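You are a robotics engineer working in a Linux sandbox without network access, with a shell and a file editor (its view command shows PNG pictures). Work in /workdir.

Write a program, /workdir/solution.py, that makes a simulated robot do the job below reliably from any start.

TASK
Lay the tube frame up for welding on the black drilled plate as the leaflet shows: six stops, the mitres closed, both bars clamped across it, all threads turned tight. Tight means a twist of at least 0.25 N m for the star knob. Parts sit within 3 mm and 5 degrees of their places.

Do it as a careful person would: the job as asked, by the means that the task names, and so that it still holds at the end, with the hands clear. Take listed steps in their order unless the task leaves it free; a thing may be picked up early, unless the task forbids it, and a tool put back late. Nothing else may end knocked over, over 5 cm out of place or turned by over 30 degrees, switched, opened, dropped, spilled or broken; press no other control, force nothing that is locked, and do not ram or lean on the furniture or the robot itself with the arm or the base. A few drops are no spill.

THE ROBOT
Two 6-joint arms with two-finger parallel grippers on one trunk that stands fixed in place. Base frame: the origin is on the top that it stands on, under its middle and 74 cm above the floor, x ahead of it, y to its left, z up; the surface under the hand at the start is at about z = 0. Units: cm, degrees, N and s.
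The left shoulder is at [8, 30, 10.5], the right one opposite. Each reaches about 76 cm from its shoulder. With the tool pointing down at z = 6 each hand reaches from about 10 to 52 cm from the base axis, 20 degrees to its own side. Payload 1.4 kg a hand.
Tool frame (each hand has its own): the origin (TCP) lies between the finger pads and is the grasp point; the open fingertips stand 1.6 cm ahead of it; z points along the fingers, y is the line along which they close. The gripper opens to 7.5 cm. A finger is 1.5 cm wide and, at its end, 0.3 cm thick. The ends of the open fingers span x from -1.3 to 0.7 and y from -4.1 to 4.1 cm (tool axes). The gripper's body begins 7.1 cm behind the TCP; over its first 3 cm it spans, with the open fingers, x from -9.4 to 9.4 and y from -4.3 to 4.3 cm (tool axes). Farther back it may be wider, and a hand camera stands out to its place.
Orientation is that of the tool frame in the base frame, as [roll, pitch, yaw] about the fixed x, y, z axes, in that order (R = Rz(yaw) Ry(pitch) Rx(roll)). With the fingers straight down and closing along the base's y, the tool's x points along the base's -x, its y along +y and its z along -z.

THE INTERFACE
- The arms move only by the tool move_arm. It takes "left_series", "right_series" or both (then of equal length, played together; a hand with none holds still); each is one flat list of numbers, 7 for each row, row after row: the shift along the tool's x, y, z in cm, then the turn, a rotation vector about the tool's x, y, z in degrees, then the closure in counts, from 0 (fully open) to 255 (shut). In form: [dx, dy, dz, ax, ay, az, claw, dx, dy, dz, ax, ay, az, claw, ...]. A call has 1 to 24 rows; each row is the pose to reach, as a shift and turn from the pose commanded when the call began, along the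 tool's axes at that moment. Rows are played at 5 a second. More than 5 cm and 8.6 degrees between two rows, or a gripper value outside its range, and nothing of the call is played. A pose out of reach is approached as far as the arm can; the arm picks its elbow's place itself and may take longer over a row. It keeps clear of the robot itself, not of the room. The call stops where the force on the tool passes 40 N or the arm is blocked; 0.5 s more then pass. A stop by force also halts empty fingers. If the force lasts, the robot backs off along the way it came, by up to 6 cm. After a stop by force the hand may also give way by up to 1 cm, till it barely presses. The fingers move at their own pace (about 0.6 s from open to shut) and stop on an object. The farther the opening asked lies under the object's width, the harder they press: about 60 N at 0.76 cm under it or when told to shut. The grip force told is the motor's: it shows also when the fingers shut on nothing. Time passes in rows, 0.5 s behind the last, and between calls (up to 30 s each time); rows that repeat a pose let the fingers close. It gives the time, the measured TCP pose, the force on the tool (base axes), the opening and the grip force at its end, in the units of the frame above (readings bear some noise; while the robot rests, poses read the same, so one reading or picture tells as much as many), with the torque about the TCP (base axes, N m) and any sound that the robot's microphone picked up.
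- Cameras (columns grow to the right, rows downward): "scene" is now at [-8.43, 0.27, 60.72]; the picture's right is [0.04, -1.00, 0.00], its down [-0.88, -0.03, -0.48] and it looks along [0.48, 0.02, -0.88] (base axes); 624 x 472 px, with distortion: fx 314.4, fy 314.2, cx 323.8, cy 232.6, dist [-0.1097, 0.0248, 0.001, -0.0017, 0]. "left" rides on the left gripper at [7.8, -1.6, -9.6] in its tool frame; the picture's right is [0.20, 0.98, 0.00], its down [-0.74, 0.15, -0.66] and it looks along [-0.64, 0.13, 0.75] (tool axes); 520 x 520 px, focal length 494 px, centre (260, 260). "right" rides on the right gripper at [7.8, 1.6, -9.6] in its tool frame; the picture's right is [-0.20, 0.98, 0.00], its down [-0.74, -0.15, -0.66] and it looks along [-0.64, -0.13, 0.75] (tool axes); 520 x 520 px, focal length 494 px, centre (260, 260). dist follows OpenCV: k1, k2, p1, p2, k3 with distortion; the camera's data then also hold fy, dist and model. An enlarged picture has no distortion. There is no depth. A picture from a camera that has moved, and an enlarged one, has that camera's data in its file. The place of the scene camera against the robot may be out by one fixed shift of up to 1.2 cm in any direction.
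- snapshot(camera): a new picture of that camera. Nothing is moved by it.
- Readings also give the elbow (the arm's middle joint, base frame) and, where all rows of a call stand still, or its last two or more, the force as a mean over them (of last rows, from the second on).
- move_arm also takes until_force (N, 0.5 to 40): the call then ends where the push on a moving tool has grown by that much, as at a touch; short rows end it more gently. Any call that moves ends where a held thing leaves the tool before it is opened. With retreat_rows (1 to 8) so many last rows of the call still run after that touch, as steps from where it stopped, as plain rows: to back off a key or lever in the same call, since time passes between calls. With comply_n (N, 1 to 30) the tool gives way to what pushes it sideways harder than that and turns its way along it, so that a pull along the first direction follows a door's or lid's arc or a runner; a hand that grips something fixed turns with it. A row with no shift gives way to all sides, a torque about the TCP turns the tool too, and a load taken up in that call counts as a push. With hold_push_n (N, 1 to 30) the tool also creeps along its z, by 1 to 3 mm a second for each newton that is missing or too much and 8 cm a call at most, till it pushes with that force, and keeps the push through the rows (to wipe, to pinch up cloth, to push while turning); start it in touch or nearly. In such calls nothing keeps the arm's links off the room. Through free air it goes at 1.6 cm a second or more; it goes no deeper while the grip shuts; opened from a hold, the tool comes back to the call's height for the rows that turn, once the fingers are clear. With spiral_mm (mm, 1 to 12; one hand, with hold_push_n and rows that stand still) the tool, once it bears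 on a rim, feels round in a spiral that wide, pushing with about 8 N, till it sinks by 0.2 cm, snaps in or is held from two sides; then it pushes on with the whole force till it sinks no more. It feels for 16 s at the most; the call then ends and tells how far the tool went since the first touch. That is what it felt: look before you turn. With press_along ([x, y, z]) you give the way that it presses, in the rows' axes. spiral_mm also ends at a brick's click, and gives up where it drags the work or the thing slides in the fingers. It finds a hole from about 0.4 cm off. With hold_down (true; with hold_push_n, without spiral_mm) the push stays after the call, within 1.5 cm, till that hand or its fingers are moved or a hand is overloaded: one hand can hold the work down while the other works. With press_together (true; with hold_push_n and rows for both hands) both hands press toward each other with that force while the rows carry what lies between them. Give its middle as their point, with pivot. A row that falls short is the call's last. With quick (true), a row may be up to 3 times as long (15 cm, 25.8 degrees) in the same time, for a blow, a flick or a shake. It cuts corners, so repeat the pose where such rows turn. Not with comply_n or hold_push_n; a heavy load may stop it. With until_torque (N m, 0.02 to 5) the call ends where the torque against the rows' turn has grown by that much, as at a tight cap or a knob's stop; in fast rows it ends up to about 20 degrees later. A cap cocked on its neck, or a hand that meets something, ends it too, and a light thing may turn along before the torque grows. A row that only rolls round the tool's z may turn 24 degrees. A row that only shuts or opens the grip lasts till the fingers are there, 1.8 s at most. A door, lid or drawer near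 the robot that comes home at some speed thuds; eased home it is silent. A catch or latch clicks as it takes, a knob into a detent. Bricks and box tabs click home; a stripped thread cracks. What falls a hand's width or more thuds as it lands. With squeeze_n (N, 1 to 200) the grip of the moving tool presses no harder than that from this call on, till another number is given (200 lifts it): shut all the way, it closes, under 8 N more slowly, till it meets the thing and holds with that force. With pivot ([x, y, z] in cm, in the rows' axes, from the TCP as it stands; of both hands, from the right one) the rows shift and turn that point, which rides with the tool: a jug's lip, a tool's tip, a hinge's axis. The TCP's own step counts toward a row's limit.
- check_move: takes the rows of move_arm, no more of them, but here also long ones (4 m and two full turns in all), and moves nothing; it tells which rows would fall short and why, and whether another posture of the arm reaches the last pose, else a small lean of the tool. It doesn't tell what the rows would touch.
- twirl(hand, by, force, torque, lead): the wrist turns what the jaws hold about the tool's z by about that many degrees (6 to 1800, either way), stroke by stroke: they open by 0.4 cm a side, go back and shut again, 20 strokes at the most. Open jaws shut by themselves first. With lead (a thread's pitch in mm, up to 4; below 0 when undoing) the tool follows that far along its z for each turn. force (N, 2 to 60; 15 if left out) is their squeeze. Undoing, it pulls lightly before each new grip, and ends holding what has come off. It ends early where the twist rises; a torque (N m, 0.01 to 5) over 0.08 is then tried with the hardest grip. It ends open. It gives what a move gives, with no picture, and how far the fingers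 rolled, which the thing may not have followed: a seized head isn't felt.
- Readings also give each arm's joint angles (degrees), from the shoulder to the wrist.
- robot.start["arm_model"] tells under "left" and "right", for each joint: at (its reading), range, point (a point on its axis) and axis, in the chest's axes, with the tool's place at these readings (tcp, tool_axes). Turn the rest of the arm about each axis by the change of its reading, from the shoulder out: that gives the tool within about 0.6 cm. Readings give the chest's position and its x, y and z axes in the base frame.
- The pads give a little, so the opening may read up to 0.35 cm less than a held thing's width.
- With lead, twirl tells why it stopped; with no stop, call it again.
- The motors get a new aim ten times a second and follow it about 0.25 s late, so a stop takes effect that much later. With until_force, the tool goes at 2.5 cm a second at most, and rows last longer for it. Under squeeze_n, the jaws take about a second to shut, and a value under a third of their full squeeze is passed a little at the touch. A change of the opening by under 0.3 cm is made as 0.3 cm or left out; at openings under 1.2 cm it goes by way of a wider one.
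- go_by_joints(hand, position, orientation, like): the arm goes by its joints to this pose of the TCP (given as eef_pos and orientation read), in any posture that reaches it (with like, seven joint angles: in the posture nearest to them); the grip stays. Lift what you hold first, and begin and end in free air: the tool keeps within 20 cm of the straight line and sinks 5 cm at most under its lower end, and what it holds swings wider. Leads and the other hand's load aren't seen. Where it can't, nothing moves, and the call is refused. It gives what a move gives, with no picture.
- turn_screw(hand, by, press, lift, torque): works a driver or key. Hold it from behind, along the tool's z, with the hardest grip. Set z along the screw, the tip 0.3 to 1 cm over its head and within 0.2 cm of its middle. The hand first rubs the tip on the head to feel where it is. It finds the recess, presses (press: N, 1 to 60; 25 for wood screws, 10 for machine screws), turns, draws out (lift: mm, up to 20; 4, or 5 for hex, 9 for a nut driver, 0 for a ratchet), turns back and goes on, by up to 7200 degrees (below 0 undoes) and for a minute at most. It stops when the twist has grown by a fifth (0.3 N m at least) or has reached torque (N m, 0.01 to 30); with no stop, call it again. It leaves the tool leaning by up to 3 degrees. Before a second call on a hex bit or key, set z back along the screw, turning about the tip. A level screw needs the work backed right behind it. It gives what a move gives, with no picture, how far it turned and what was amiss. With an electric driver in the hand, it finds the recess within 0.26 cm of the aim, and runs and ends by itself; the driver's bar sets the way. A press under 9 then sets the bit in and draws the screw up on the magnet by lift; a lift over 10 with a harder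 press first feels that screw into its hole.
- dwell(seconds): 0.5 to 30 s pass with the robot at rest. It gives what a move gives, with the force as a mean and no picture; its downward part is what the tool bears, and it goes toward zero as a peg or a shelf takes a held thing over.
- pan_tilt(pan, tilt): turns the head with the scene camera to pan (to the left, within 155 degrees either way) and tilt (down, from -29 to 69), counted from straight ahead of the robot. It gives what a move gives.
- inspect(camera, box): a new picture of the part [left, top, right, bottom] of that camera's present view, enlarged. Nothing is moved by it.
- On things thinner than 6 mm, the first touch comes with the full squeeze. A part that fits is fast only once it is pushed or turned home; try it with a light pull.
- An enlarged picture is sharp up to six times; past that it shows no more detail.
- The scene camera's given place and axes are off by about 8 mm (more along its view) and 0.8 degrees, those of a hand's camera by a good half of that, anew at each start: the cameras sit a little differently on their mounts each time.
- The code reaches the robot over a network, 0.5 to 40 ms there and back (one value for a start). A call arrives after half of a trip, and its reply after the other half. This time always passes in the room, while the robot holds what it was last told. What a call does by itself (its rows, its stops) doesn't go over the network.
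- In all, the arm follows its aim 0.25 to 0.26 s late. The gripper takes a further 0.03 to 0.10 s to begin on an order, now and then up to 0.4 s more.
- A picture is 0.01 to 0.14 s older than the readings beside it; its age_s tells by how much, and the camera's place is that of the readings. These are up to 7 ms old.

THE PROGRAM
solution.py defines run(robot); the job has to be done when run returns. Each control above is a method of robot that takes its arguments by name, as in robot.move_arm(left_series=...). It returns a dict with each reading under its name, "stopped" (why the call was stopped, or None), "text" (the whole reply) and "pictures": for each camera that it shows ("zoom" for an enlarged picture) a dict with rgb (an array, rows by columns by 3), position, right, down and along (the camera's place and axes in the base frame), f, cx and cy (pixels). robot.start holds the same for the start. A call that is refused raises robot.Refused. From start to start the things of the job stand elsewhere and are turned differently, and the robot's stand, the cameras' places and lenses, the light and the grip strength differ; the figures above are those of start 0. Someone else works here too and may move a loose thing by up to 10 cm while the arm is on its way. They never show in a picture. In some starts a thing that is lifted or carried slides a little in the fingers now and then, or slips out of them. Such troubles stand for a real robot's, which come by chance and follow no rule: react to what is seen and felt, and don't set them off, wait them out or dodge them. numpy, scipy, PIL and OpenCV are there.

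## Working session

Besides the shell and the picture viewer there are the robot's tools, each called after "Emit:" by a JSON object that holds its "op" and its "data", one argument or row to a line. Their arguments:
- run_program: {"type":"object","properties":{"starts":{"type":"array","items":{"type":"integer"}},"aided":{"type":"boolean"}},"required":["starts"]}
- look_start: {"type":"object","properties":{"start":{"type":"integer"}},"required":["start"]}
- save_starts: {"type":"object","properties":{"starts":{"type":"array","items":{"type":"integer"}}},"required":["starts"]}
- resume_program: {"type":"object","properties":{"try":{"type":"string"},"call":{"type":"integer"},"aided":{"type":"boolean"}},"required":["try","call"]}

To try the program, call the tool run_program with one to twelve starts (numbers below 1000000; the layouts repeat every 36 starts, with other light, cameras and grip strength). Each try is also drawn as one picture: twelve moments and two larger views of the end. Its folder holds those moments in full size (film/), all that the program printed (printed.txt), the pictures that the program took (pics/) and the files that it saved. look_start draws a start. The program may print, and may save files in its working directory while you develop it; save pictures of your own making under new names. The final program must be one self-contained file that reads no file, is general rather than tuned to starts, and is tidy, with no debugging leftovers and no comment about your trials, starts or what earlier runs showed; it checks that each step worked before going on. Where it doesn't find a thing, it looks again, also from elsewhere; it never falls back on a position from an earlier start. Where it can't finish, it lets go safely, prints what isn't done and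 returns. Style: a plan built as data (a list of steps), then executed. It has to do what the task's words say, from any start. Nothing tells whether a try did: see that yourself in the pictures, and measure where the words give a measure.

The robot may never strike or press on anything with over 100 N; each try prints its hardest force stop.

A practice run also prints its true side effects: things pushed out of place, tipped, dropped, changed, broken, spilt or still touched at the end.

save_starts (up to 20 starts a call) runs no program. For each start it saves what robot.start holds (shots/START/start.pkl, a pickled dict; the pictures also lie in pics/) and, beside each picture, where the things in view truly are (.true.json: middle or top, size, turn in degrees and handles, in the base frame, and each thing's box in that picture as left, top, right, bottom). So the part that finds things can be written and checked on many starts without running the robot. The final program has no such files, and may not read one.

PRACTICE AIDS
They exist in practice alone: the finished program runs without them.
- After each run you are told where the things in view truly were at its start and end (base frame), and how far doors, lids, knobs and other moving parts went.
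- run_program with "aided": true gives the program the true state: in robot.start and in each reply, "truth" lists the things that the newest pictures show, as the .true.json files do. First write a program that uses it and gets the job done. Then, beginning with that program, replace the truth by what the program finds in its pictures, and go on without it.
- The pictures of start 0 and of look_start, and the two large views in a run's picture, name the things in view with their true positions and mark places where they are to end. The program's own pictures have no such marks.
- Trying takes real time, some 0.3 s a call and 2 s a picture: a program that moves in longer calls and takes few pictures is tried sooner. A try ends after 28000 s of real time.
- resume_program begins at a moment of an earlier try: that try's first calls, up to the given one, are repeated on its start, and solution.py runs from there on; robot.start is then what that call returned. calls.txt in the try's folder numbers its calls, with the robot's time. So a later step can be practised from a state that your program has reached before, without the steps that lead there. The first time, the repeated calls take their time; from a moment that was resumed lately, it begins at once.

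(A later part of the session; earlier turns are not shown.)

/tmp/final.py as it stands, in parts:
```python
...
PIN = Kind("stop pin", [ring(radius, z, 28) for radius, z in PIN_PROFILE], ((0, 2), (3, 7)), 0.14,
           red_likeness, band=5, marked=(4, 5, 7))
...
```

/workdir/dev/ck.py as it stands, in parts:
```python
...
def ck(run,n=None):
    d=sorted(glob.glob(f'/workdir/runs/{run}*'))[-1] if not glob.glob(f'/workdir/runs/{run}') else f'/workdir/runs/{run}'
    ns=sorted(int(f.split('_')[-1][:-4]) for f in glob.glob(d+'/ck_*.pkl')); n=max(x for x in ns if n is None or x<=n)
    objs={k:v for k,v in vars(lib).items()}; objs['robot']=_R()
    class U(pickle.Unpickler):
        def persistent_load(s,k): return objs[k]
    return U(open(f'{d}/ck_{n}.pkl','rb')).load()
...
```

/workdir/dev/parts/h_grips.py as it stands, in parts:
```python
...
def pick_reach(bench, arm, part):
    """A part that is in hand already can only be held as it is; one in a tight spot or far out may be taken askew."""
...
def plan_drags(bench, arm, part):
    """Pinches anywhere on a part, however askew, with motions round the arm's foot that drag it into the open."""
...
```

View /tmp/m.png

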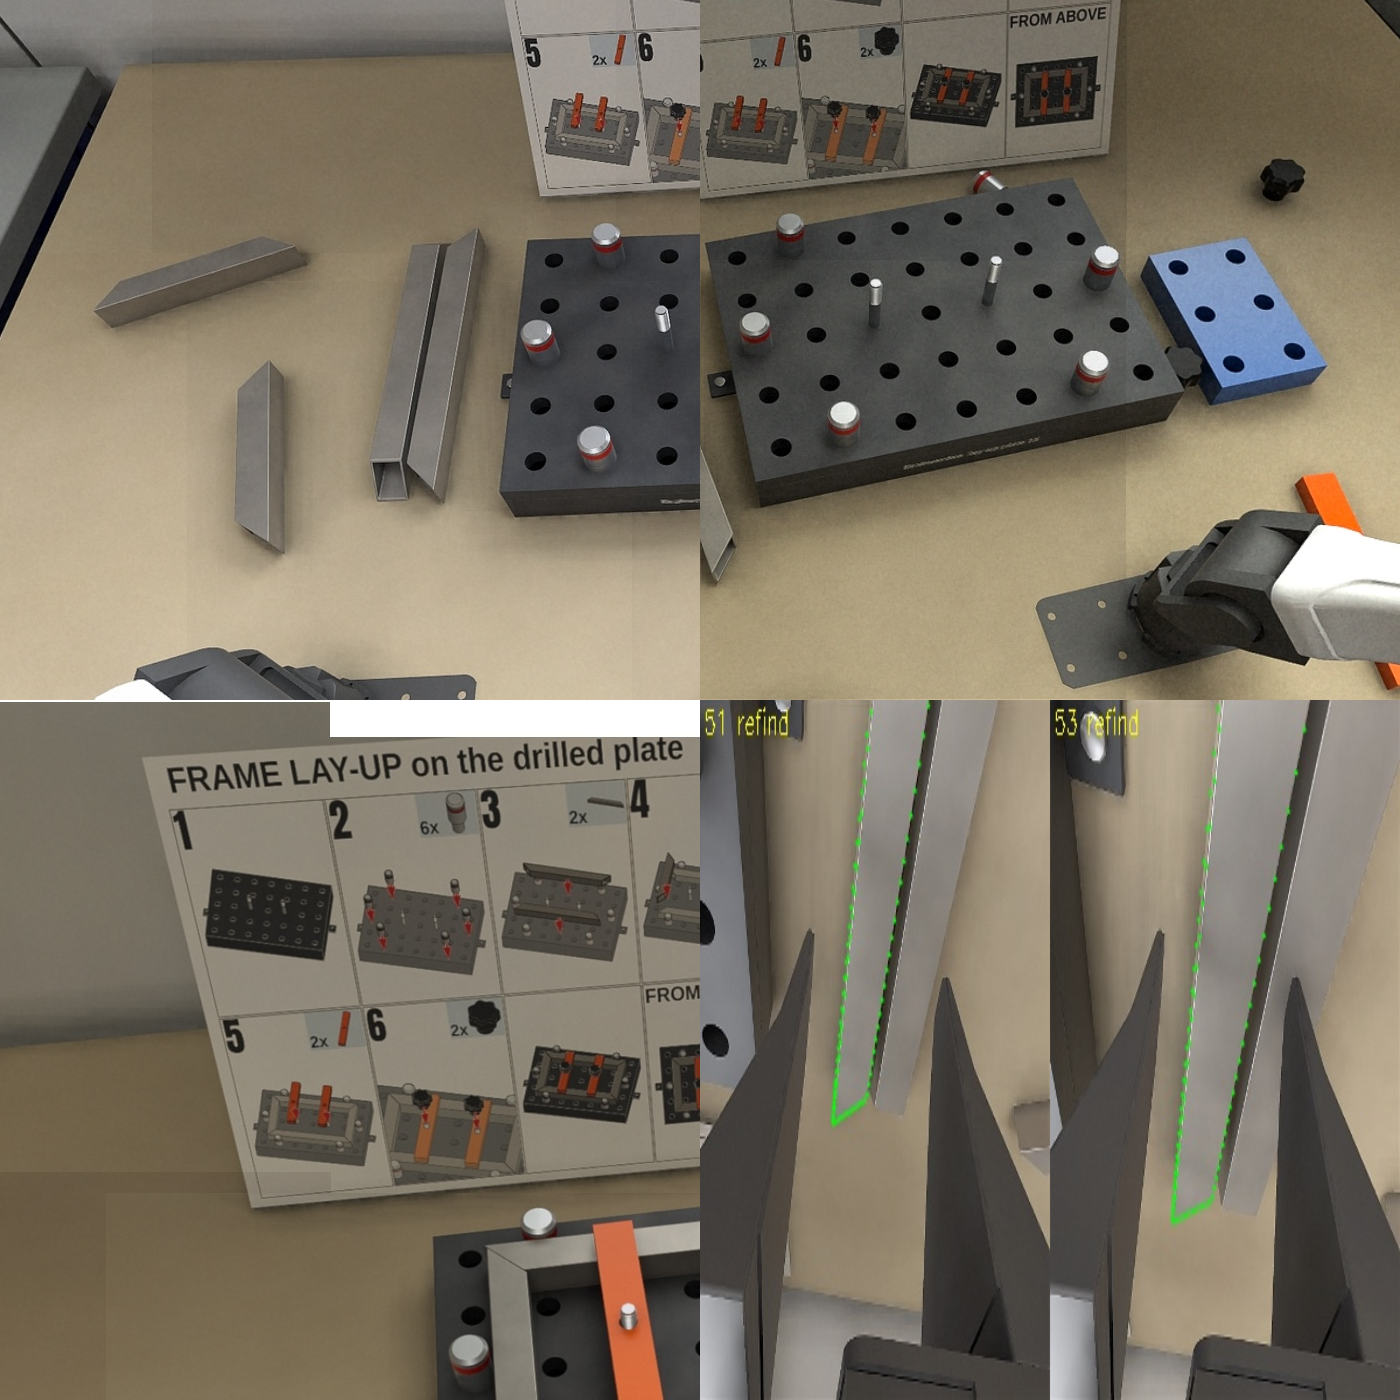

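```bash
cd /workdir/dev; cat ck.py lib.py; cat parts/e_stray.py; sed -n 40,135p parts/e_find.py; cat /workdir/runs/054_start249/cks.txt | cut -c1-40 | tail -14; cat /workdir/runs/054_start233/cks.txt | cut -c1-40 | tail -14
```

```text
from lib import *
import lib,sys
sys.modules.setdefault('__main__')
class _R:
    class Refused(Exception): pass
    n=0
def trace(*a): pass
def checkpoint(*a): pass
lib.trace=trace; lib.checkpoint=checkpoint
def ck(run,n=None):
    d=sorted(glob.glob(f'/workdir/runs/{run}*'))[-1] if not glob.glob(f'/workdir/runs/{run}') else f'/workdir/runs/{run}'
    ns=sorted(int(f.split('_')[-1][:-4]) for f in glob.glob(d+'/ck_*.pkl')); n=max(x for x in ns if n is None or x<=n)
    objs={k:v for k,v in vars(lib).items()}; objs['robot']=_R()
    class U(pickle.Unpickler):
        def persistent_load(s,k): return objs[k]
    return U(open(f'{d}/ck_{n}.pkl','rb')).load()
def bench(s):
    objs={k:v for k,v in vars(lib).items()}; objs['robot']=_R()
    class U(pickle.Unpickler):
        def persistent_load(s,k): return objs[k]
    return U(open(f'/workdir/dev/b/{s}.pkl','rb')).load()
def survey_view(run,b,first):
    from util import load
    d=f'/workdir/runs/{run}'; v=stitch(b.head.wide,[View(load(f)) for f in sorted((f for f in glob.glob(d+'/pics/*_zoom.png') if int(f.split('/')[-1].split('_')[0])>=first),key=lambda f:int(f.split('/')[-1].split('_')[0]))[:12]],3); v.frame=b.head.fix@v.told
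    v.screens=b.screens()+[pl for p in b.parts() for pl in p.solids]; return v
import glob
for _f in sorted(glob.glob('/workdir/dev/parts/*.py')):
    exec(compile(open(_f).read(),_f,'exec'))
from util import *


# ---------------------------------------------------------------- finding things that have fallen

TILTS = {PIN: ((0, 1), (20, 8), (45, 12), (70, 18), (90, 18), (110, 18), (180, 1)),
         KNOB: ((0, 1), (30, 8), (61, 18), (90, 18), (120, 12), (150, 8), (180, 1))}


def anchor_of(kind):
    """The point of a part about which its telling colour shows."""
    return 4.5 * Z if kind is PIN else kind.middle


def relief_of(parts):
    """Height of the table, the plate and these parts all over the zone: the least and the most close by."""
    cells = level_grid(ZONE_LOW, ZONE_HIGH, 0, DENSITY)
    relief = np.zeros(cells.shape[:2])
    for planes in plate_solids() + solids_of(parts):
        upward = planes[planes[:, 2] > 0.01]
        tops = cells + Z * (-(cells @ upward[:, :3].T + upward[:, 3]) / upward[:, 2]).min(2, keepdims=True)
        relief = np.where(distance_to([planes], tops) < 0.01, np.maximum(relief, tops[..., 2]), relief)
    return np.array([spread(relief, np.ones((3, 3), np.uint8)) for spread in (cv2.erode, cv2.dilate)], np.float32)


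def rests(kind, rotations, anchor, point, eye, relief):
    """The parts, turned in one of these ways, that are borne up with their anchor on the line from the eye to a point."""
    places = eye + np.outer((np.arange(0.5, 13, 0.3) - eye[2]) / (point - eye)[2], point - eye)
    arms = (kind.skin - anchor) @ np.swapaxes(rotations, 1, 2)
    points = places[:, None, None] + arms
    cells = np.clip(((points[..., :2] - ZONE_LOW) * DENSITY).round().astype(int), 0, np.array(relief.shape[1:]) - 1)
    gaps = points[..., 2] - relief[:, cells[..., 0], cells[..., 1]]
    free, gaps = gaps[0].min(2) > -0.15, np.where(gaps > -0.15, gaps, np.inf).min(0)
    lowest, parts = gaps.min(2), []
    for place, way in np.argwhere(free & (lowest < 0.15)):
        feet = (kind.skin[gaps[place, way] < lowest[place, way] + 0.4] - kind.middle) @ rotations[way].T
        if (feet @ ring(1, 0, 8).T).max(0).min() > -0.7:
            parts.append(Part(kind, pose(places[place] - lowest[place, way] * Z, rotations[way]) @ pose(-anchor)))
    return parts


def beam_rotations(kind, sight, yaw):
    """The ways, pitched and rolled, in which a beam looks like a level one of that heading along a line of sight."""
    across = unit(np.cross(turn(Z * yaw)[:, 0], sight))
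    level = unit(np.cross(Z, across))
    axes = [turn(across * pitch) @ level for pitch in np.arange(-45, 46, 3)]
    return np.array([turn(Z * heading(axis)) @ turn(Y * -math.degrees(math.asin(axis[2]))) @ turn(X * roll)
                     for axis in axes for roll in np.arange(0, 180 if kind is BAR else 360, 22.5)])


def stray_patches(kind, view, known, blinds):
    """Patches of a beam's or a knob's colour that no known part explains; on the bare plate a knob shows by its edges."""
    grid = level_grid(ZONE_LOW, ZONE_HIGH, PLATE_TOP + 0.1, DENSITY)
    pixels = view.project(grid)

    def behind(solids, level, margin):
        return screened(solids, view.on_level(pixels, level).reshape(-1, 3), view.frame[:3, 3], margin).reshape(grid.shape[:2])

    same = solids_of(part for part in known if part.kind.likeness is kind.likeness or part.kind is PIN)
    shown = view.holds(pixels) & on_table(view.on_level(pixels, 0)) & ~behind(same, 0, 0.3) & ~behind(blinds, 1, 1)
    colour = view.likeness(kind.likeness, pixels)
    if kind.oblong:
        return patches(kind, grid, colour, shown)
    solids = solids_of(known)
    bare = behind(plate_solids(), 0, 0.3) & ~behind(solids, PLATE_TOP, -0.2)
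    contrast = cv2.morphologyEx(sample(view.shade, pixels).mean(2), cv2.MORPH_GRADIENT, np.ones((2, 2), np.uint8))
    smooth = on_plate(grid, -0.6) & (np.linalg.norm(grid[:, :, None, :2] - HOLES[:, :2], axis=3).min(2) > 1.35)
    shown &= ~bare | smooth & ~behind(plate_solids()[2:] + solids, PLATE_TOP, 0.5)
    layers = np.dstack([np.where(bare, ramp(contrast, 0.05, 0.15), colour) * shown, shown]).astype(np.float32)
    near, far = (cv2.GaussianBlur(layers, (0, 0), width * DENSITY) for width in (1, 3))
    score = near[..., 0] / (near[..., 1] + 0.2) - far[..., 0] / (far[..., 1] + 0.02)
    return [(grid[tuple(cell)], 0) for cell in peaks_of(score, 0.15, 3, 12)]


def face_up(part):
    """A beam that is upside down counts as one that lies the right way up, its ends swapped."""
    flip = part.kind.oblong and part.frame[2, 2] < -0.1
    return Part(part.kind, part.frame @ nudge_about(pose(part.kind.middle), 180.0 * flip * np.eye(6)[4]))


def strays_at(view, kind, point, yaw, relief):
    """The best fitting parts of a kind, resting in any way, that are seen at a point; a beam is seen with that heading."""
    eye = view.frame[:3, 3]
    rotations = beam_rotations(kind, point - eye, yaw) if kind.oblong else np.array(
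        [turn(Z * toward) @ turn(Y * tilt) for tilt, count in TILTS[kind] for toward in np.arange(count) * 360 / count])
    trials = [judge(slide_part(trial, view, 1.6), [view])
              for part in rests(kind, rotations, anchor_of(kind), point, eye, relief) for trial in spins_of(face_up(part))]
    for reaches, count in (((0.45, 0.3), 12), ((0.3, 0.15, 0.08), 4)):
        trials = sorted(trials, key=lambda trial: -trial.merit)[:count]
        trials = [slide_part(trial, view, 2.4) if kind.oblong else trial for trial in trials]
        trials = [fit_part(trial, [view], (0.5, 0.5, 0.05, 4, 4, 8), pose(trial.middle), reaches) for trial in trials]
    return trials


def find_strays(view, kind, known, blinds):
    """Parts of a kind that rest in any way on anything known; with so many ways to choose from, they count for less."""
    relief = relief_of(known)
    if kind is PIN:
        spots = [(view.on_level(pixel, PLATE_TOP), 0) for pixel in red_spots(view, known)]
    else:
        spots = stray_patches(kind, view, known, blinds)[:8]
    found = [part for point, yaw in spots for part in strays_at(view, kind, point, yaw, relief)]
    return [replace(part, support=part.support - 0.07) for part in found
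            if part.seen > 0.3 and part.merit > (0.6 if kind.oblong else 0.72)]
        best = np.maximum(best, score)
    return [(grid[tuple(cell)], turned[tuple(cell)]) for cell in peaks_of(best, 0.2, 3, 16)]


def flat_guesses(kind, view, level):
    """Poses where a patch of the size and colour of the kind's top lies at that level."""
    low, high = (ZONE_LOW, ZONE_HIGH) if level == 0 else (-PLATE_HALF - 8, PLATE_HALF + 8)
    grid = level_grid(low, high, level + kind.size[2], DENSITY)
    shown = view.shows(grid.reshape(-1, 3)).reshape(grid.shape[:2]) & (on_table(grid) | (kind is not KNOB))
    colour = view.likeness(steel_likeness if kind is PIN else kind.likeness, view.project(grid))
    spins = (0, 17, 34) if kind is KNOB else (0, 180) if kind in (LONG_TUBE, SHORT_TUBE) else (0,)
    return [flat_pose(*point[:2], level, yaw + spin)
            for point, yaw in patches(kind, grid, colour, shown) if on_plate(point) == (level > 0) for spin in spins]


def red_spots(view, known):
    """Pixels of the red patches that could be the ring of a pin that is not among the known; a long patch may be two."""
    red = in_batches(lambda rows: red_likeness(rows, view.table.mean((0, 1))).astype(np.float32), view.colour, 100)
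    red = cv2.GaussianBlur(red, (0, 0), 1.0)
    _, labels, stats, middles = cv2.connectedComponentsWithStats(cv2.dilate((red > 0.25).astype(np.uint8), np.ones((3, 3))))
    points = view.on_level(middles, 4.5)
    points = np.where(on_plate(points, 1)[:, None], view.on_level(middles, PLATE_TOP + 1.5), points)
    scales = np.array([view.scale_at(point) for point in points])
    areas = stats[:, cv2.CC_STAT_AREA] / scales ** 2
    inside = ((points[:, :2] > ZONE_LOW) & (points[:, :2] < ZONE_HIGH)).all(1)
    spots = []
    for label in np.flatnonzero(inside & (areas > 0.12) & (areas < 9) & view.shows(points)):
        spreads, axes = np.linalg.eigh(np.cov(np.nonzero(labels == label)[::-1]))
        steps = (-1, 1) if spreads[1] > scales[label] ** 2 else (0,)
        spots += [middles[label] + step * math.sqrt(spreads[1]) * axes[:, 1] for step in steps]
    taken = [view.project(apply(part.frame, 4.5 * Z)) for part in known if part.kind is PIN]
    return [spot for spot in spots if all(norm(spot - other) > 1.5 * view.scale_at(view.on_level(spot, 4.5)) for other in taken)]


def stands(pin):
    """Whether a pin at the height of the holes is in one."""
    foot = pin.frame[:3, 3]
    return abs(foot[2] - PLATE_TOP + PIN_SHANK) > 1 or np.linalg.norm((HOLES - foot)[:, :2], axis=1).min() < 0.35


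def pin_at(pixel, view):
    """The pin, standing, leaning or lying, that best explains a red patch."""
    levels = [0.0] + [PLATE_TOP, PLATE_TOP - PIN_SHANK] * bool(on_plate(view.on_level(pixel, PLATE_TOP + 2), 2))

    def attempt(level, tilt, toward):
        rotation = turn(Z * toward) @ turn(Y * tilt)
        foot = level + (1.2 if tilt == 90 else 0.7 * math.sin(math.radians(tilt)))
        band = view.on_level(pixel, foot + 4.5 * rotation[2, 2])
        part = slide_part(Part(PIN, pose(band - 4.5 * rotation[:, 2], rotation)), view, 1.5)
        swing = (0.1, 0.1, 0.1) if tilt == 0 else (0.1, 0.1, 12) if tilt == 90 else (12, 12, 0.1)
        return fit_part(part, [view], (0.5, 0.5, 0.05, *swing), pose(part.middle) if tilt == 90 else None)

    best = max(filter(stands, (attempt(level, 0, 0) for level in levels)), key=lambda part: part.merit)
    if best.support < 0.75:
        others = [attempt(level, tilt, toward) for level in levels[:2] for tilt, count in ((20, 8), (45, 8), (90, 18))
                  for toward in np.arange(count) * 360 / count]
        best = max([best] + others, key=lambda part: part.merit - 0.07 * (part.tilt > 3))
    return best


def overlap(first, second):
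    """Whether two parts would take up the same room."""
    core = apply(first.frame, first.kind.middle + np.outer(np.linspace(-0.3, 0.3, 7), first.kind.size * (1, 0, 0)))
    return distance_to(second.solids, core).min() < 0.3


def alike(first, second):
    return first.kind is second.kind and norm(first.middle - second.middle) < 1 and abs(first.tilt - second.tilt) < 25


def clash(first, second, view):
    """Whether two parts would take up the same room, or are one part seen at two distances."""
    tops = [view.project(apply(part.frame, 1.7 * part.kind.middle)) for part in (first, second)]
    twins = first.kind is second.kind and norm(tops[0] - tops[1]) < view.scale_at(first.middle)
    return twins or overlap(first, second) or overlap(second, first)


def part_at(kind, frame, view):
    """The part of this kind, lying flat, that fits best near a guessed frame."""
    part = Part(kind, frame)
    for window, reaches in ((1.6, (0.45, 0.3)), (2.4 * kind.oblong, (0.3, 0.15, 0.08))):
        part = slide_part(part, view, window) if window else part
        part = fit_part(part, [view], (0.5, 0.5, 0.03, 0.1, 0.1, 12), reaches=reaches)
    return part


def refit(part, view, window=0.0):
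    """A resting part fitted anew from near where it is believed to be."""
    trial = slide_part(part, view, window) if window else part
    rise, tip = (0.15, 4.0) if part.askew else (0.08, 0.2)
    spin = 0.1 if part.kind is PIN and part.tilt < 60 else 3 if part.kind.oblong else 10
    return fit_part(trial, [view], (0.4, 0.4, rise, tip, tip, spin), pose(trial.middle))


def sized(part, view):
    """A tube that shows one end only may be of the other length; gives the one that fits clearly better."""
252 stop pin 947s cpu 112 [('insp', 24, 
252 step 5 next 947s cpu 112 [('insp', 2
292 recovered, step 5 1100s cpu 146 [('i
331 recovered, step 5 1249s cpu 177 [('i
377 recovered, step 5 1448s cpu 232 [('i
420 recovered, step 5 1593s cpu 267 [('i
440 recovered, step 5 1677s cpu 299 [('i
480 recovered, step 5 1809s cpu 332 [('i
519 recovered, step 5 1939s cpu 362 [('i
567 recovered, step 5 2114s cpu 405 [('i
610 recovered, step 5 2258s cpu 440 [('i
649 recovered, step 5 2369s cpu 470 [('i
697 recovered, step 5 2499s cpu 506 [('i
700 end 2523s cpu 510 [('insp', 222, 401
200 stop pin 871s cpu 125 [('insp', 39, 
218 stop pin 932s cpu 130 [('insp', 39, 
245 stop pin 1009s cpu 131 [('insp', 39,
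268 recovered, step 4 1118s cpu 158 [('i
325 recovered, step 4 1386s cpu 203 [('i
352 recovered, step 4 1509s cpu 232 [('i
430 recovered, step 4 1817s cpu 287 [('i
508 recovered, step 4 2139s cpu 339 [('i
585 recovered, step 4 2428s cpu 388 [('i
662 recovered, step 4 2698s cpu 435 [('i
700 recovered, step 4 2834s cpu 469 [('i
779 recovered, step 4 3085s cpu 513 [('i
851 recovered, step 4 3305s cpu 555 [('i
911 end 3527s cpu 584 [('insp', 209, 339
```

```bash
cd /workdir/dev; sed -n '/def play/,$p' parts/f_arm.py; grep -n "truth" /workdir/runs/054_start249/trace.txt | sed -n 3p | cut -c1-900; grep "stock" /workdir/runs/054_start249/trace.txt | sed -n 3,5p | grep -o "('long t[^)]*)"
```

```text
    def play(self, orders, retries=2, **options):
        """Commands these joint angles in turn; says whether it came to their end, which only until_torque may prevent.

        Where a row falls a little short, it goes on with the next.
        """
        if self.aim is None:
            self.rejoin()
        orders = np.vstack([joints_for(self.side, self.aim), np.clip(orders, JOINT_LOW - 1.5, JOINT_HIGH + 1.5)])
        tools = forward(self.side, orders)
        steps = np.linalg.norm(step_of(inverse(tools[:-1]) @ tools[1:]).reshape(-1, 2, 3), axis=2)
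        counts = (steps / (4.4, 7.8) / (3 if options.get("quick") else 1)).max(1).astype(int) + 1
        orders = np.vstack([np.linspace(start, end, count + 1)[1:] for start, end, count in zip(orders, orders[1:], counts)])
        tools, played = forward(self.side, orders[:24]), 24
        stopped = self.send(step_of(inverse(self.aim) @ tools), **options)
        if stopped == SHORT:
            misses = np.linalg.norm((tools - forward(self.side, self.q))[:, :3, 3], axis=1)
            row = re.search(r"(?:can:|stopped in) row (\d+)|$", self.reply["text"])[1]
            played = 24 if misses[-1] < 1.8 else int(row or len(tools))
            if misses[-1] >= 1.8 and (misses[played - 1] > 2.5 or not retries):
                raise Barred(f"the {self.side} hand cannot get to a pose on its way")
        elif stopped and "torque" in stopped and "until_torque" in options:
            return False
        elif stopped:
            raise Setback(f"the {self.side} arm was stopped: {stopped}")
        return len(orders) <= played or self.play(orders[played:], max(retries - bool(stopped), 0), **options)

    def follow(self, path, **options):
        """Takes the joints along a path of postures, each led by its friction, its play and its sag under the load."""
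        path, ways, last = np.array(path), [], self.posture
        for q in path:
            moving = np.abs(q - last) > 0.1
            self.way, last = np.where(moving, np.sign(q - last), self.way), np.where(moving, q, last)
            ways.append(self.way)
        sag = SOFTNESS * torques_of(links(self.side, path), 6, self.load[:3], self.load[3:])
        return self.play(path + self.trim - sag + (FRICTION + PLAY + self.errors[24:]) * ways, **options)

    def swing(self, goal):
        """Goes straight by the joints."""
        if self.adrift:
            self.rejoin()
        self.trim = np.zeros(6)
        fine = forward(self.side, np.linspace(self.q, goal, 41))
        steps = step_of(inverse(fine[:-1]) @ fine[1:]) / np.repeat([3.2, 6.5], 3)
        count = math.ceil(40 * np.linalg.norm(steps.reshape(-1, 3), axis=1).max())
        self.follow(np.linspace(self.posture, goal, max(count, 1) + 1)[1:])

    def line(self, poses, stride):
        """Postures along straight lines from the first of the poses through the others."""
        tools = []
        for start, goal in zip(poses, poses[1:]):
            distance, angle = gap(start, goal)
            count = max(1, math.ceil(distance / stride), math.ceil(angle / 5))
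            tools += [between(start, goal, (k + 1) / count) for k in range(count)]
        path = self.joints_near(np.array(tools))
        if joint_room(path).min() < -1:
            raise Setback(f"a pose is out of the {self.side} arm's reach")
        return path

    def slide(self, goal, stride=1.0):
        self.follow(self.line([self.tool, goal], stride))

    def stroke(self, mark, up=Z, onward=(), stride=0.4):
        """Comes down through the pose mark, and on through others, with every joint under way so that none sticks."""
        start = shifted(mark, RUN_UP * up)
        before, run_up = self.line([self.tool, start], 1.5), self.line([start, mark], 0.3)
        way = np.where(np.abs(run_up[-1] - run_up[-2]) > 0.03, np.sign(run_up[-1] - run_up[-2]), 1)
        aside = -way * np.maximum(0, 0.9 - way * (run_up[-1] - before[-1]))
        self.follow([*before + aside * np.linspace(0, 1, len(before) + 1)[1:, None], before[-1] + aside,
                     *run_up + aside * np.linspace(1, 0, len(run_up) + 1)[1:, None],
                     *(self.line([mark, *onward], stride) if onward else [])])

    def allows(self, path):
        """Whether the robot's guard against meeting itself lets the arm go to the end of a path."""
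        if self.aim is None:
            self.rejoin()
        rows = np.column_stack([step_of(inverse(self.aim) @ forward(self.side, path)), np.full(len(path), self.claw)])
        return "would meet" not in self.robot.check_move(**{self.side + "_series": rows.ravel().tolist()})["text"]

    def take_up(self, goal):
        """Notes by how much the joints have missed a pose in free air, for the next moves at this place."""
        self.trim += np.clip(0.7 * (self.joints_near(goal[None])[0] - self.posture), -0.8, 0.8)

    def relax(self):
        """Tells the joints to be where they are, so that the hand presses on nothing."""
        self.push = np.zeros(3)
        self.play([self.q] * 2)

    def set_fingers(self, opening, rows=4, **options):
        self.claw = round(255 * (1 - opening / FULL_OPENING))
        self.send(np.zeros((rows, 6)), **options)

    # ------------------------------------------------------------ finding a way

    def own_room(self, path):
        """For each posture, how far the hand and its load are from where the arm would meet itself."""
        frames, balls = links(self.side, path), HAND_BALLS * (1, SIDES[self.side], 1, 1)
        if self.held:
            balls = np.vstack([balls, np.insert(apply(self.held.frame, self.held.kind.skin), 3, 1.0, 1)])
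        hand = carried(frames[-1], balls[:, :3])[:, :, None]
        return np.min([(np.linalg.norm(hand - carried(frame, own[:, :3])[:, None], axis=3) - balls[:, 3:] - own[:, 3]).min((1, 2))
                       for frame, own in zip(frames, LINK_BALLS)], 0)

    def clearances(self, path, solids, opening=None):
        """For each posture, its distance from each of the solids and, last, from the arm itself."""
        if len(path) > 60:
            return in_batches(lambda postures: self.clearances(postures, solids, opening), path, 60)
        frames = self.true_links(path)
        skin = hand_skin(round(opening or self.opening, 1), 1.2)
        if self.held:
            skin = np.vstack([skin, apply(self.held.frame, self.held.kind.skin)])
        points = np.concatenate([carried(frames[-1], skin)] + [carried(frames[k], LINK_SKINS[k]) for k in (1, 2, 3)], 1)
        return np.stack([distance_to([planes], points).min(1) for planes in solids] + [self.own_room(path) - 1.0], 1)

    def find_way(self, goal, solids, margin, count):
        """Postures that lead to the goal, if so many random ones yield a way; at either end the margin may narrow."""
        ends = np.array([self.q, goal])
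        room, tools = self.clearances(ends, solids), forward(self.side, ends)

        def free(path):
            steps = step_of(inverse(tools)[:, None] @ forward(self.side, path))
            away = np.linalg.norm(steps[..., :3], axis=2) + 0.1 * np.linalg.norm(steps[..., 3:], axis=2)
            needed = np.minimum(margin, (room[:, None] - 0.3 + 0.12 * away[..., None]).min(0))
            return (self.clearances(path, solids) > needed).all(1)

        def passable(first, second):
            count = 3 + int(np.abs((second - first) * JOINT_WEIGHTS).sum() / 3)
            path = np.linspace(first, second, count)[1:-1]
            return free(path[::4]).all() and free(path).all()

        if passable(*ends):
            return [goal]
        dice = np.random.default_rng(count)
        nodes = np.vstack([ends + (0, -rise, -rise * fold, 0, 0, 0) for rise in (8, 18, 32) for fold in (-0.7, 0, 0.7)]
                          + [(pan, *posture, 0, roll) for pan in ends[:, 0] for roll in ends[:, 5] for posture in TUCKS]
                          + [ends[0] + dice.random((count, 6)) * (goal - self.q) + dice.normal(0, 1, (count, 6)) * SCATTER])
        nodes = nodes[joint_room(nodes) > 0]
        nodes = np.vstack([ends, nodes[free(nodes)]])
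        lengths = np.linalg.norm((nodes[:, None] - nodes) * JOINT_WEIGHTS, axis=2) + 6
        lengths[0, 1] = lengths[1, 0] = np.inf
        checked = set()
        for _ in range(2 * count):
            total, before = dijkstra(lengths, indices=1, return_predecessors=True)
            if np.isinf(total[0]):
                break
            route = [0]
            while route[-1] != 1:
                route.append(before[route[-1]])
            for a, b in zip(route, route[1:]):
                if (a, b) not in checked and not passable(nodes[a], nodes[b]):
                    lengths[a, b] = lengths[b, a] = np.inf
                    break
                checked.add((a, b))
            else:
                return list(nodes[route[1:]])
        return []


JOINT_WEIGHTS = np.array([1, 1, 0.8, 0.5, 0.5, 0.3])
SCATTER = np.array([15, 22, 22, 22, 15, 25])
TUCKS = [(-20, 105, 60), (-40, 110, 70), (-10, 75, 70), (10, 55, 70), (-30, 70, 80), (-45, 130, 80), (0, 40, 60)]
147:[292] truth [('stop p', 34.5, -14.0, 5.0, -93.0, 0), ('stop p', 24.5, -9.0, 5.0, 43.0, 0), ('stop p', 44.5, -9.0, 5.0, 76.0, 0), ('stop p', 24.5, 11.0, 5.0, -13.0, 0), ('stop p', 34.5, 16.0, 5.0, 20.0, 0), ('stop p', 44.5, 11.0, 5.0, 164.0, 0), ('long m', 37.2, 25.3, 1.3, -1.0, 0), ('long m', 37.6, 28.4, 1.3, 0.0, 90), ('short ', 27.9, 39.1, 1.3, 12.0, 0), ('short ', 47.0, 48.7, 1.3, -67.0, 0), ('orange', 31.5, -35.2, 0.7, -89.0, 0), ('orange', 30.7, -47.6, 0.7, 161.0, 0), ('star k', 44.4, -34.6, 1.5, 80.0, 0), ('star k', 12.0, -13.6, 1.5, -122.0, 0)]
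('long t', 37.0, 25.1, 1.2, 0, 0.84)
('long t', 37.2, 25.2, 1.1, 0, 0.83)
('long t', 37.1, 27.5, 2.7, 89, 0.65)
('long t', 37.0, 25.1, 1.2, 0, 0.82)
('long t', 37.1, 27.5, 2.7, 89, 0.65)
```

```bash
cd /workdir/dev; sed -n 1,40p parts/e_find.py; sed -n 144,200p parts/e_find.py; sed -n '/def send/,/def play/p' parts/f_arm.py; grep -n "def surest" -A14 parts/*.py | head -20; ls /workdir/runs/054_start249/pics | awk -F_ '$1>=270 && $1<=332' | grep png | tr '\n' ' '
```

```text
# ---------------------------------------------------------------- finding things

ZONE_LOW, ZONE_HIGH = np.array([-42.0, -63.0]), np.array([40.0, 63.0])
DENSITY = 2.5
LEAFLET_HALF = 21.1
LEAFLET_RISE = np.array([13.6, 0.0, 26.4])


def peaks_of(score, floor, apart, most):
    """Cells of the highest scores over floor, some way apart."""
    top = (score > floor) & (score >= cv2.dilate(score, np.ones((2 * apart + 1,) * 2, np.uint8)))
    cells = np.argwhere(top)
    return cells[np.argsort(-score[top])[:most]]


def on_plate(points, margin=0.0):
    return (np.abs(np.asarray(points)[..., :2]) < PLATE_HALF + margin).all(-1)


def on_table(points):
    return (np.abs(points[..., :2] + (3, 0)) < (37, 59)).all(-1)


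def patches(kind, grid, colour, shown):
    """Points of a level grid, with headings, where a patch of colour has the size of the kind's top."""
    layers = np.dstack([colour * shown, shown]).astype(np.float32)
    along, across = kind.size[0] / 2 - 0.4, kind.size[1] / 2 - 0.3
    cells = level_grid((-along - across - 2,) * 2, (along + across + 2,) * 2, 0, DENSITY)
    cells -= cells[len(cells) // 2, len(cells) // 2]
    best, turned = np.zeros(shown.shape, np.float32), np.zeros(shown.shape)
    for yaw in np.arange(0, 180, 3.0) if kind.oblong else [0.0]:
        local = np.abs(cells @ turn(Z * yaw))
        outside = np.maximum(local[..., 0] - along, local[..., 1] - across)
        inner, outer = (cv2.filter2D(layers, -1, (zone / zone.sum()).astype(np.float32))
                        for zone in (outside < 0, (outside > 0.7) & (outside < 1.6)))
        score = inner[..., 0] / np.maximum(inner[..., 1], 0.6) - 0.7 * (outer[..., 0] + 0.1) / (outer[..., 1] + 0.1)
        turned[score > best] = yaw
        best = np.maximum(best, score)

def surest(found, known, view):
    """The best of all that clash, the surest first."""
    kept = []
    for part in sorted(found, key=lambda part: -part.merit):
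        if not any(clash(part, other, view) for other in [*known, *kept]):
            kept.append(part)
    return kept


def find_parts(view, kinds, known):
    """Parts of these kinds that the view shows besides the known ones."""
    found = [pin_at(pixel, view) for pixel in red_spots(view, known)] if PIN in kinds else []
    found += [part_at(kind, frame, view) for kind in kinds for level in (0.0, PLATE_TOP)
              for frame in flat_guesses(kind, view, level) if not any(overlap(Part(kind, frame), part) for part in known)]
    found += [part_at(part.kind, part.frame @ hinge(2, spin), view) for part in surest(found, known, view)
              if part.kind.oblong and part.merit < 0.65 and part.colour > 0.6 for spin in (-8, -4, 4, 8)]
    return [sized(part, view) for part in surest(found, known, view)
            if part.merit > (0.3 if part.kind in (BAR, BLOCK) and part.colour > 0.85 else 0.6 if part.kind is KNOB else 0.45)]


def find_leaflet(view):
    """Solid of the leaflet's stand, from where its lower corners part from the table."""
    rise = unit(LEAFLET_RISE)
    border = [(Y * y, -rise) for y in np.linspace(-20, 20, 15)]
    border += [(Y * sign * LEAFLET_HALF + rise * up, Y * sign) for sign in (-1, 1) for up in np.linspace(0.7, 9, 8)]
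    inner, outer = (np.array([point + way * step for point, way in border]) for step in (-0.4, 0.4))
    places = level_grid((12, -16), (28, 16), 0, 2.5).reshape(-1, 1, 3)
    best = (-1.0, None)
    for yaw in np.arange(-24, 24.1, 1.5):
        paper, beside = (view.likeness(steel_likeness, view.project(places + points @ turn(Z * -yaw))) for points in (inner, outer))
        score = (paper * (1 - beside)).mean(1)
        if score.max() > best[0]:
            best = (score.max(), flat_pose(*places[score.argmax(), 0], yaw))
    stand = slab((-0.3, 19.5), (-LEAFLET_HALF - 0.3, LEAFLET_HALF + 0.3), (0, 27), (LEAFLET_RISE[0] - 0.3, 19.5))
    return moved(solid(stand), best[1])


def plate_solids():
    return [solid(slab((-12.5, 12.5), (-17.5, 17.5), (0, PLATE_TOP))), solid(slab((-1.6, 1.6), (-20, 20), (0, 1.0))),
            *(moved(post(0.5, PLATE_TOP, STUD_TOP), pose((*stud, 0))) for stud in STUDS)]


def stand_solids(base):
    """The plates under the arms, and the head's foot and mast."""
    pieces = [slab((-4, 4), (-10, 10), (0, 0.5)) + arm_foot(side) for side in SIDES]
    pieces += [[ring(5.5, 0, 12), ring(4.2, 9, 12)], [ring(2.8, 8, 12), ring(2.8, 55, 12) - 14 * X]]
    return [moved(solid(corners), base) for corners in pieces]


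def base_from(view):
    """The robot's base frame in the plate's, from a scene view whose camera has been fitted."""
    yaw = heading((view.frame @ inverse(view.told))[:, 0])
    return flat_pose(*(view.frame[:3, 3] - turn(Z * yaw) @ view.told[:3, 3])[:2], 0, yaw)
    def send(self, steps, **options):
        """Plays rows that are counted from the commanded pose; gives why they were cut short, if they were.

        An arm that sags far counts as blocked too, but then the reply names nothing that it is on.
        """
        rows = np.column_stack([np.reshape(steps, (-1, 6)), np.full(len(steps), self.claw)])
        before = self.q
        reply = self.note(self.robot.move_arm(**{self.side + "_series": rows.ravel().tolist()}, **options))
        stopped = SHORT if re.search("out of reach|was blocked;", reply["text"]) else reply["stopped"]
        if stopped:
            self.aim = None
            self.other.aim = None if reply["stopped"] else self.other.aim
            self.way = np.where(np.abs(self.q - before) > 0.1, np.sign(self.q - before), self.way)
        elif self.aim is not None:
            self.aim = self.aim @ nudge(rows[-1])
        return stopped

    def play(self, orders, retries=2, **options):
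parts/e_find.py:145:def surest(found, known, view):
parts/e_find.py-146-    """The best of all that clash, the surest first."""
parts/e_find.py-147-    kept = []
parts/e_find.py-148-    for part in sorted(found, key=lambda part: -part.merit):
parts/e_find.py-149-        if not any(clash(part, other, view) for other in [*known, *kept]):
parts/e_find.py-150-            kept.append(part)
parts/e_find.py-151-    return kept
parts/e_find.py-152-
parts/e_find.py-153-
parts/e_find.py-154-def find_parts(view, kinds, known):
parts/e_find.py-155-    """Parts of these kinds that the view shows besides the known ones."""
parts/e_find.py-156-    found = [pin_at(pixel, view) for pixel in red_spots(view, known)] if PIN in kinds else []
parts/e_find.py-157-    found += [part_at(kind, frame, view) for kind in kinds for level in (0.0, PLATE_TOP)
parts/e_find.py-158-              for frame in flat_guesses(kind, view, level) if not any(overlap(Part(kind, frame), part) for part in known)]
parts/e_find.py-159-    found += [part_at(part.kind, part.frame @ hinge(2, spin), view) for part in surest(found, known, view)
272_right.png 279_right.png 281_right.png 283_right.png 289_right.png 298_left.png 302_left.png 314_zoom.png 315_zoom.png 316_zoom.png 317_zoom.png 318_zoom.png 319_zoom.png 320_zoom.png 321_zoom.png 322_zoom.png 323_zoom.png 324_zoom.png 325_zoom.png 326_zoom.png 327_zoom.png 328_zoom.png 329_zoom.png 330_zoom.png 331_zoom.png 
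```

```bash
cd /workdir/dev; cat > /tmp/c.py <<'EOF'
import sys; sys.path.insert(0,'/workdir/dev')
from ck import *
import time
np.set_printoptions(precision=2,suppress=True,linewidth=170)
b=ck('054_start233',325)
for a in b.arms.values(): pass
pin=[p for p in b.loose if p.kind is PIN]
print([(p.middle,p.frame[:3,2],p.merit) for p in pin], len(b.phantoms))
b2=ck('054_start233',268); pin=[p for p in b2.loose if p.kind is PIN]; print([(p.middle,p.frame[:3,2],p.merit,p.tilt) for p in pin])
for f in b2.fixtures[-1:]: print(f)
print(b2.base)
p=pin[0]
for side,arm in b2.arms.items():
    t=time.time(); r=pick_reach(b2,arm,p); print(side,np.sort(r.cost)[:5],time.time()-t)
    print([(d.cost,d.opening) for d in plan_drags(b2,arm,p)][:5])
EOF
OMP_NUM_THREADS=1 python3 /tmp/c.py; grep -n "search.*stop pin', \[\|otherwise\|refind\|carry\|drag" /workdir/runs/054_start233/trace.txt | tail -20 | cut -c1-200
```

```text
[] 2
[(array([ 15.17, -11.41,   1.2 ]), array([ 0.93,  0.38, -0.  ]), np.float64(0.6267356661319899), np.float64(90.00161007937015))]
[[ -0.89   0.09   0.45  18.54]
 [ -0.1   -0.99   0.   -22.81]
 [  0.     0.    -1.     0.  ]
 [  0.     0.     1.   -27.  ]
 [  0.1    0.99   0.   -19.99]
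 [  0.99  -0.1    0.   -40.56]]
[[  1.     0.01   0.   -34.29]
 [ -0.01   1.     0.    19.08]
 [  0.     0.     1.     0.  ]
 [  0.     0.     0.     1.  ]]
left [inf inf inf inf inf] 0.0031456947326660156
[]
right [inf inf inf inf inf] 0.11878538131713867
[(np.float64(inf), 4.2), (np.float64(inf), 4.2), (np.float64(inf), 5.4), (np.float64(inf), 5.4), (np.float64(inf), 6.6)]
169:[394] search left [21.85 13.58  0.  ] [('stop pin', [15.3, -11.4, 1.2], 0.74)] {'stop pin': 1}
184:[434] search left [10.55  0.82  0.  ] [('stop pin', [15.4, -11.4, 1.2], 0.84)] {'stop pin': 1}
186:[443] search right [  8.37 -16.18   0.  ] [('stop pin', [15.9, -11.8, 1.9], 0.68), ('stop pin', [13.2, -10.2, 2.7], 0.6)] {'stop pin': 1}
196:[470] search left [19.07 -6.65  0.  ] [('stop pin', [15.2, -11.3, 1.2], 0.77)] {'stop pin': 1}
200:[482] drag 22.09 right [ 14.27 -12.8    2.94] [ 12.24 -24.16   3.24] 5.40 [-1. 28. 91. 41. -2.  4.]
201:[485] refind stop p m0.28 s0.50 c0.41 v0.63 #61 [0.03 0.29 0.18]
202:[485] otherwise stop p m0.84 s0.98 c0.98 v0.47 #62 90.72 [-0.61  0.27 -0.69]
203:[485] SETBACK a stop pin lies otherwise than it seemed 
216:[520] search right [  7.94 -24.36   0.  ] [('stop pin', [15.3, -11.5, 1.2], 0.8)] {'stop pin': 1}
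224:[543] search left [-0.63  9.92  0.  ] [('stop pin', [14.9, -11.5, 1.2], 0.78)] {'stop pin': 1}
226:[553] search right [ 23.2  -28.91   0.  ] [('stop pin', [15.5, -11.3, 1.2], 0.73)] {'stop pin': 1}
242:[589] search left [9.98 1.44 0.  ] [('stop pin', [15.3, -11.4, 1.2], 0.85)] {'stop pin': 1}
272:[675] search right [ 10.71 -16.27   0.  ] [('stop pin', [15.9, -12.0, 1.9], 0.74), ('stop pin', [13.2, -10.2, 2.7], 0.6)] {}
273:[675] drag 29.88 right [ 15.32 -11.93   2.2 ] [ 13.47 -23.61   2.5 ] 6.60 [ 0. 31. 88. 41. -6. -7.]
274:[678] refind stop p m0.26 s0.45 c0.45 v0.65 #81 [0.02 0.07 0.08]
275:[678] otherwise stop p m0.83 s0.95 c0.98 v0.52 #82 90.97 [-0.56  0.61 -0.7 ]
276:[678] SETBACK a stop pin lies otherwise than it seemed 
314:[784] search left [10.13  4.85  0.  ] [('stop pin', [15.3, -11.3, 1.2], 0.8)] {'stop pin': 1}
341:[855] search left [15.85  3.75  0.  ] [('stop pin', [15.3, -11.5, 1.2], 0.67)] {'stop pin': 1}
353:[899] search right [  5.15 -15.54   0.  ] [('stop pin', [15.8, -11.4, 1.2], 0.68)] {'stop pin': 1}
```

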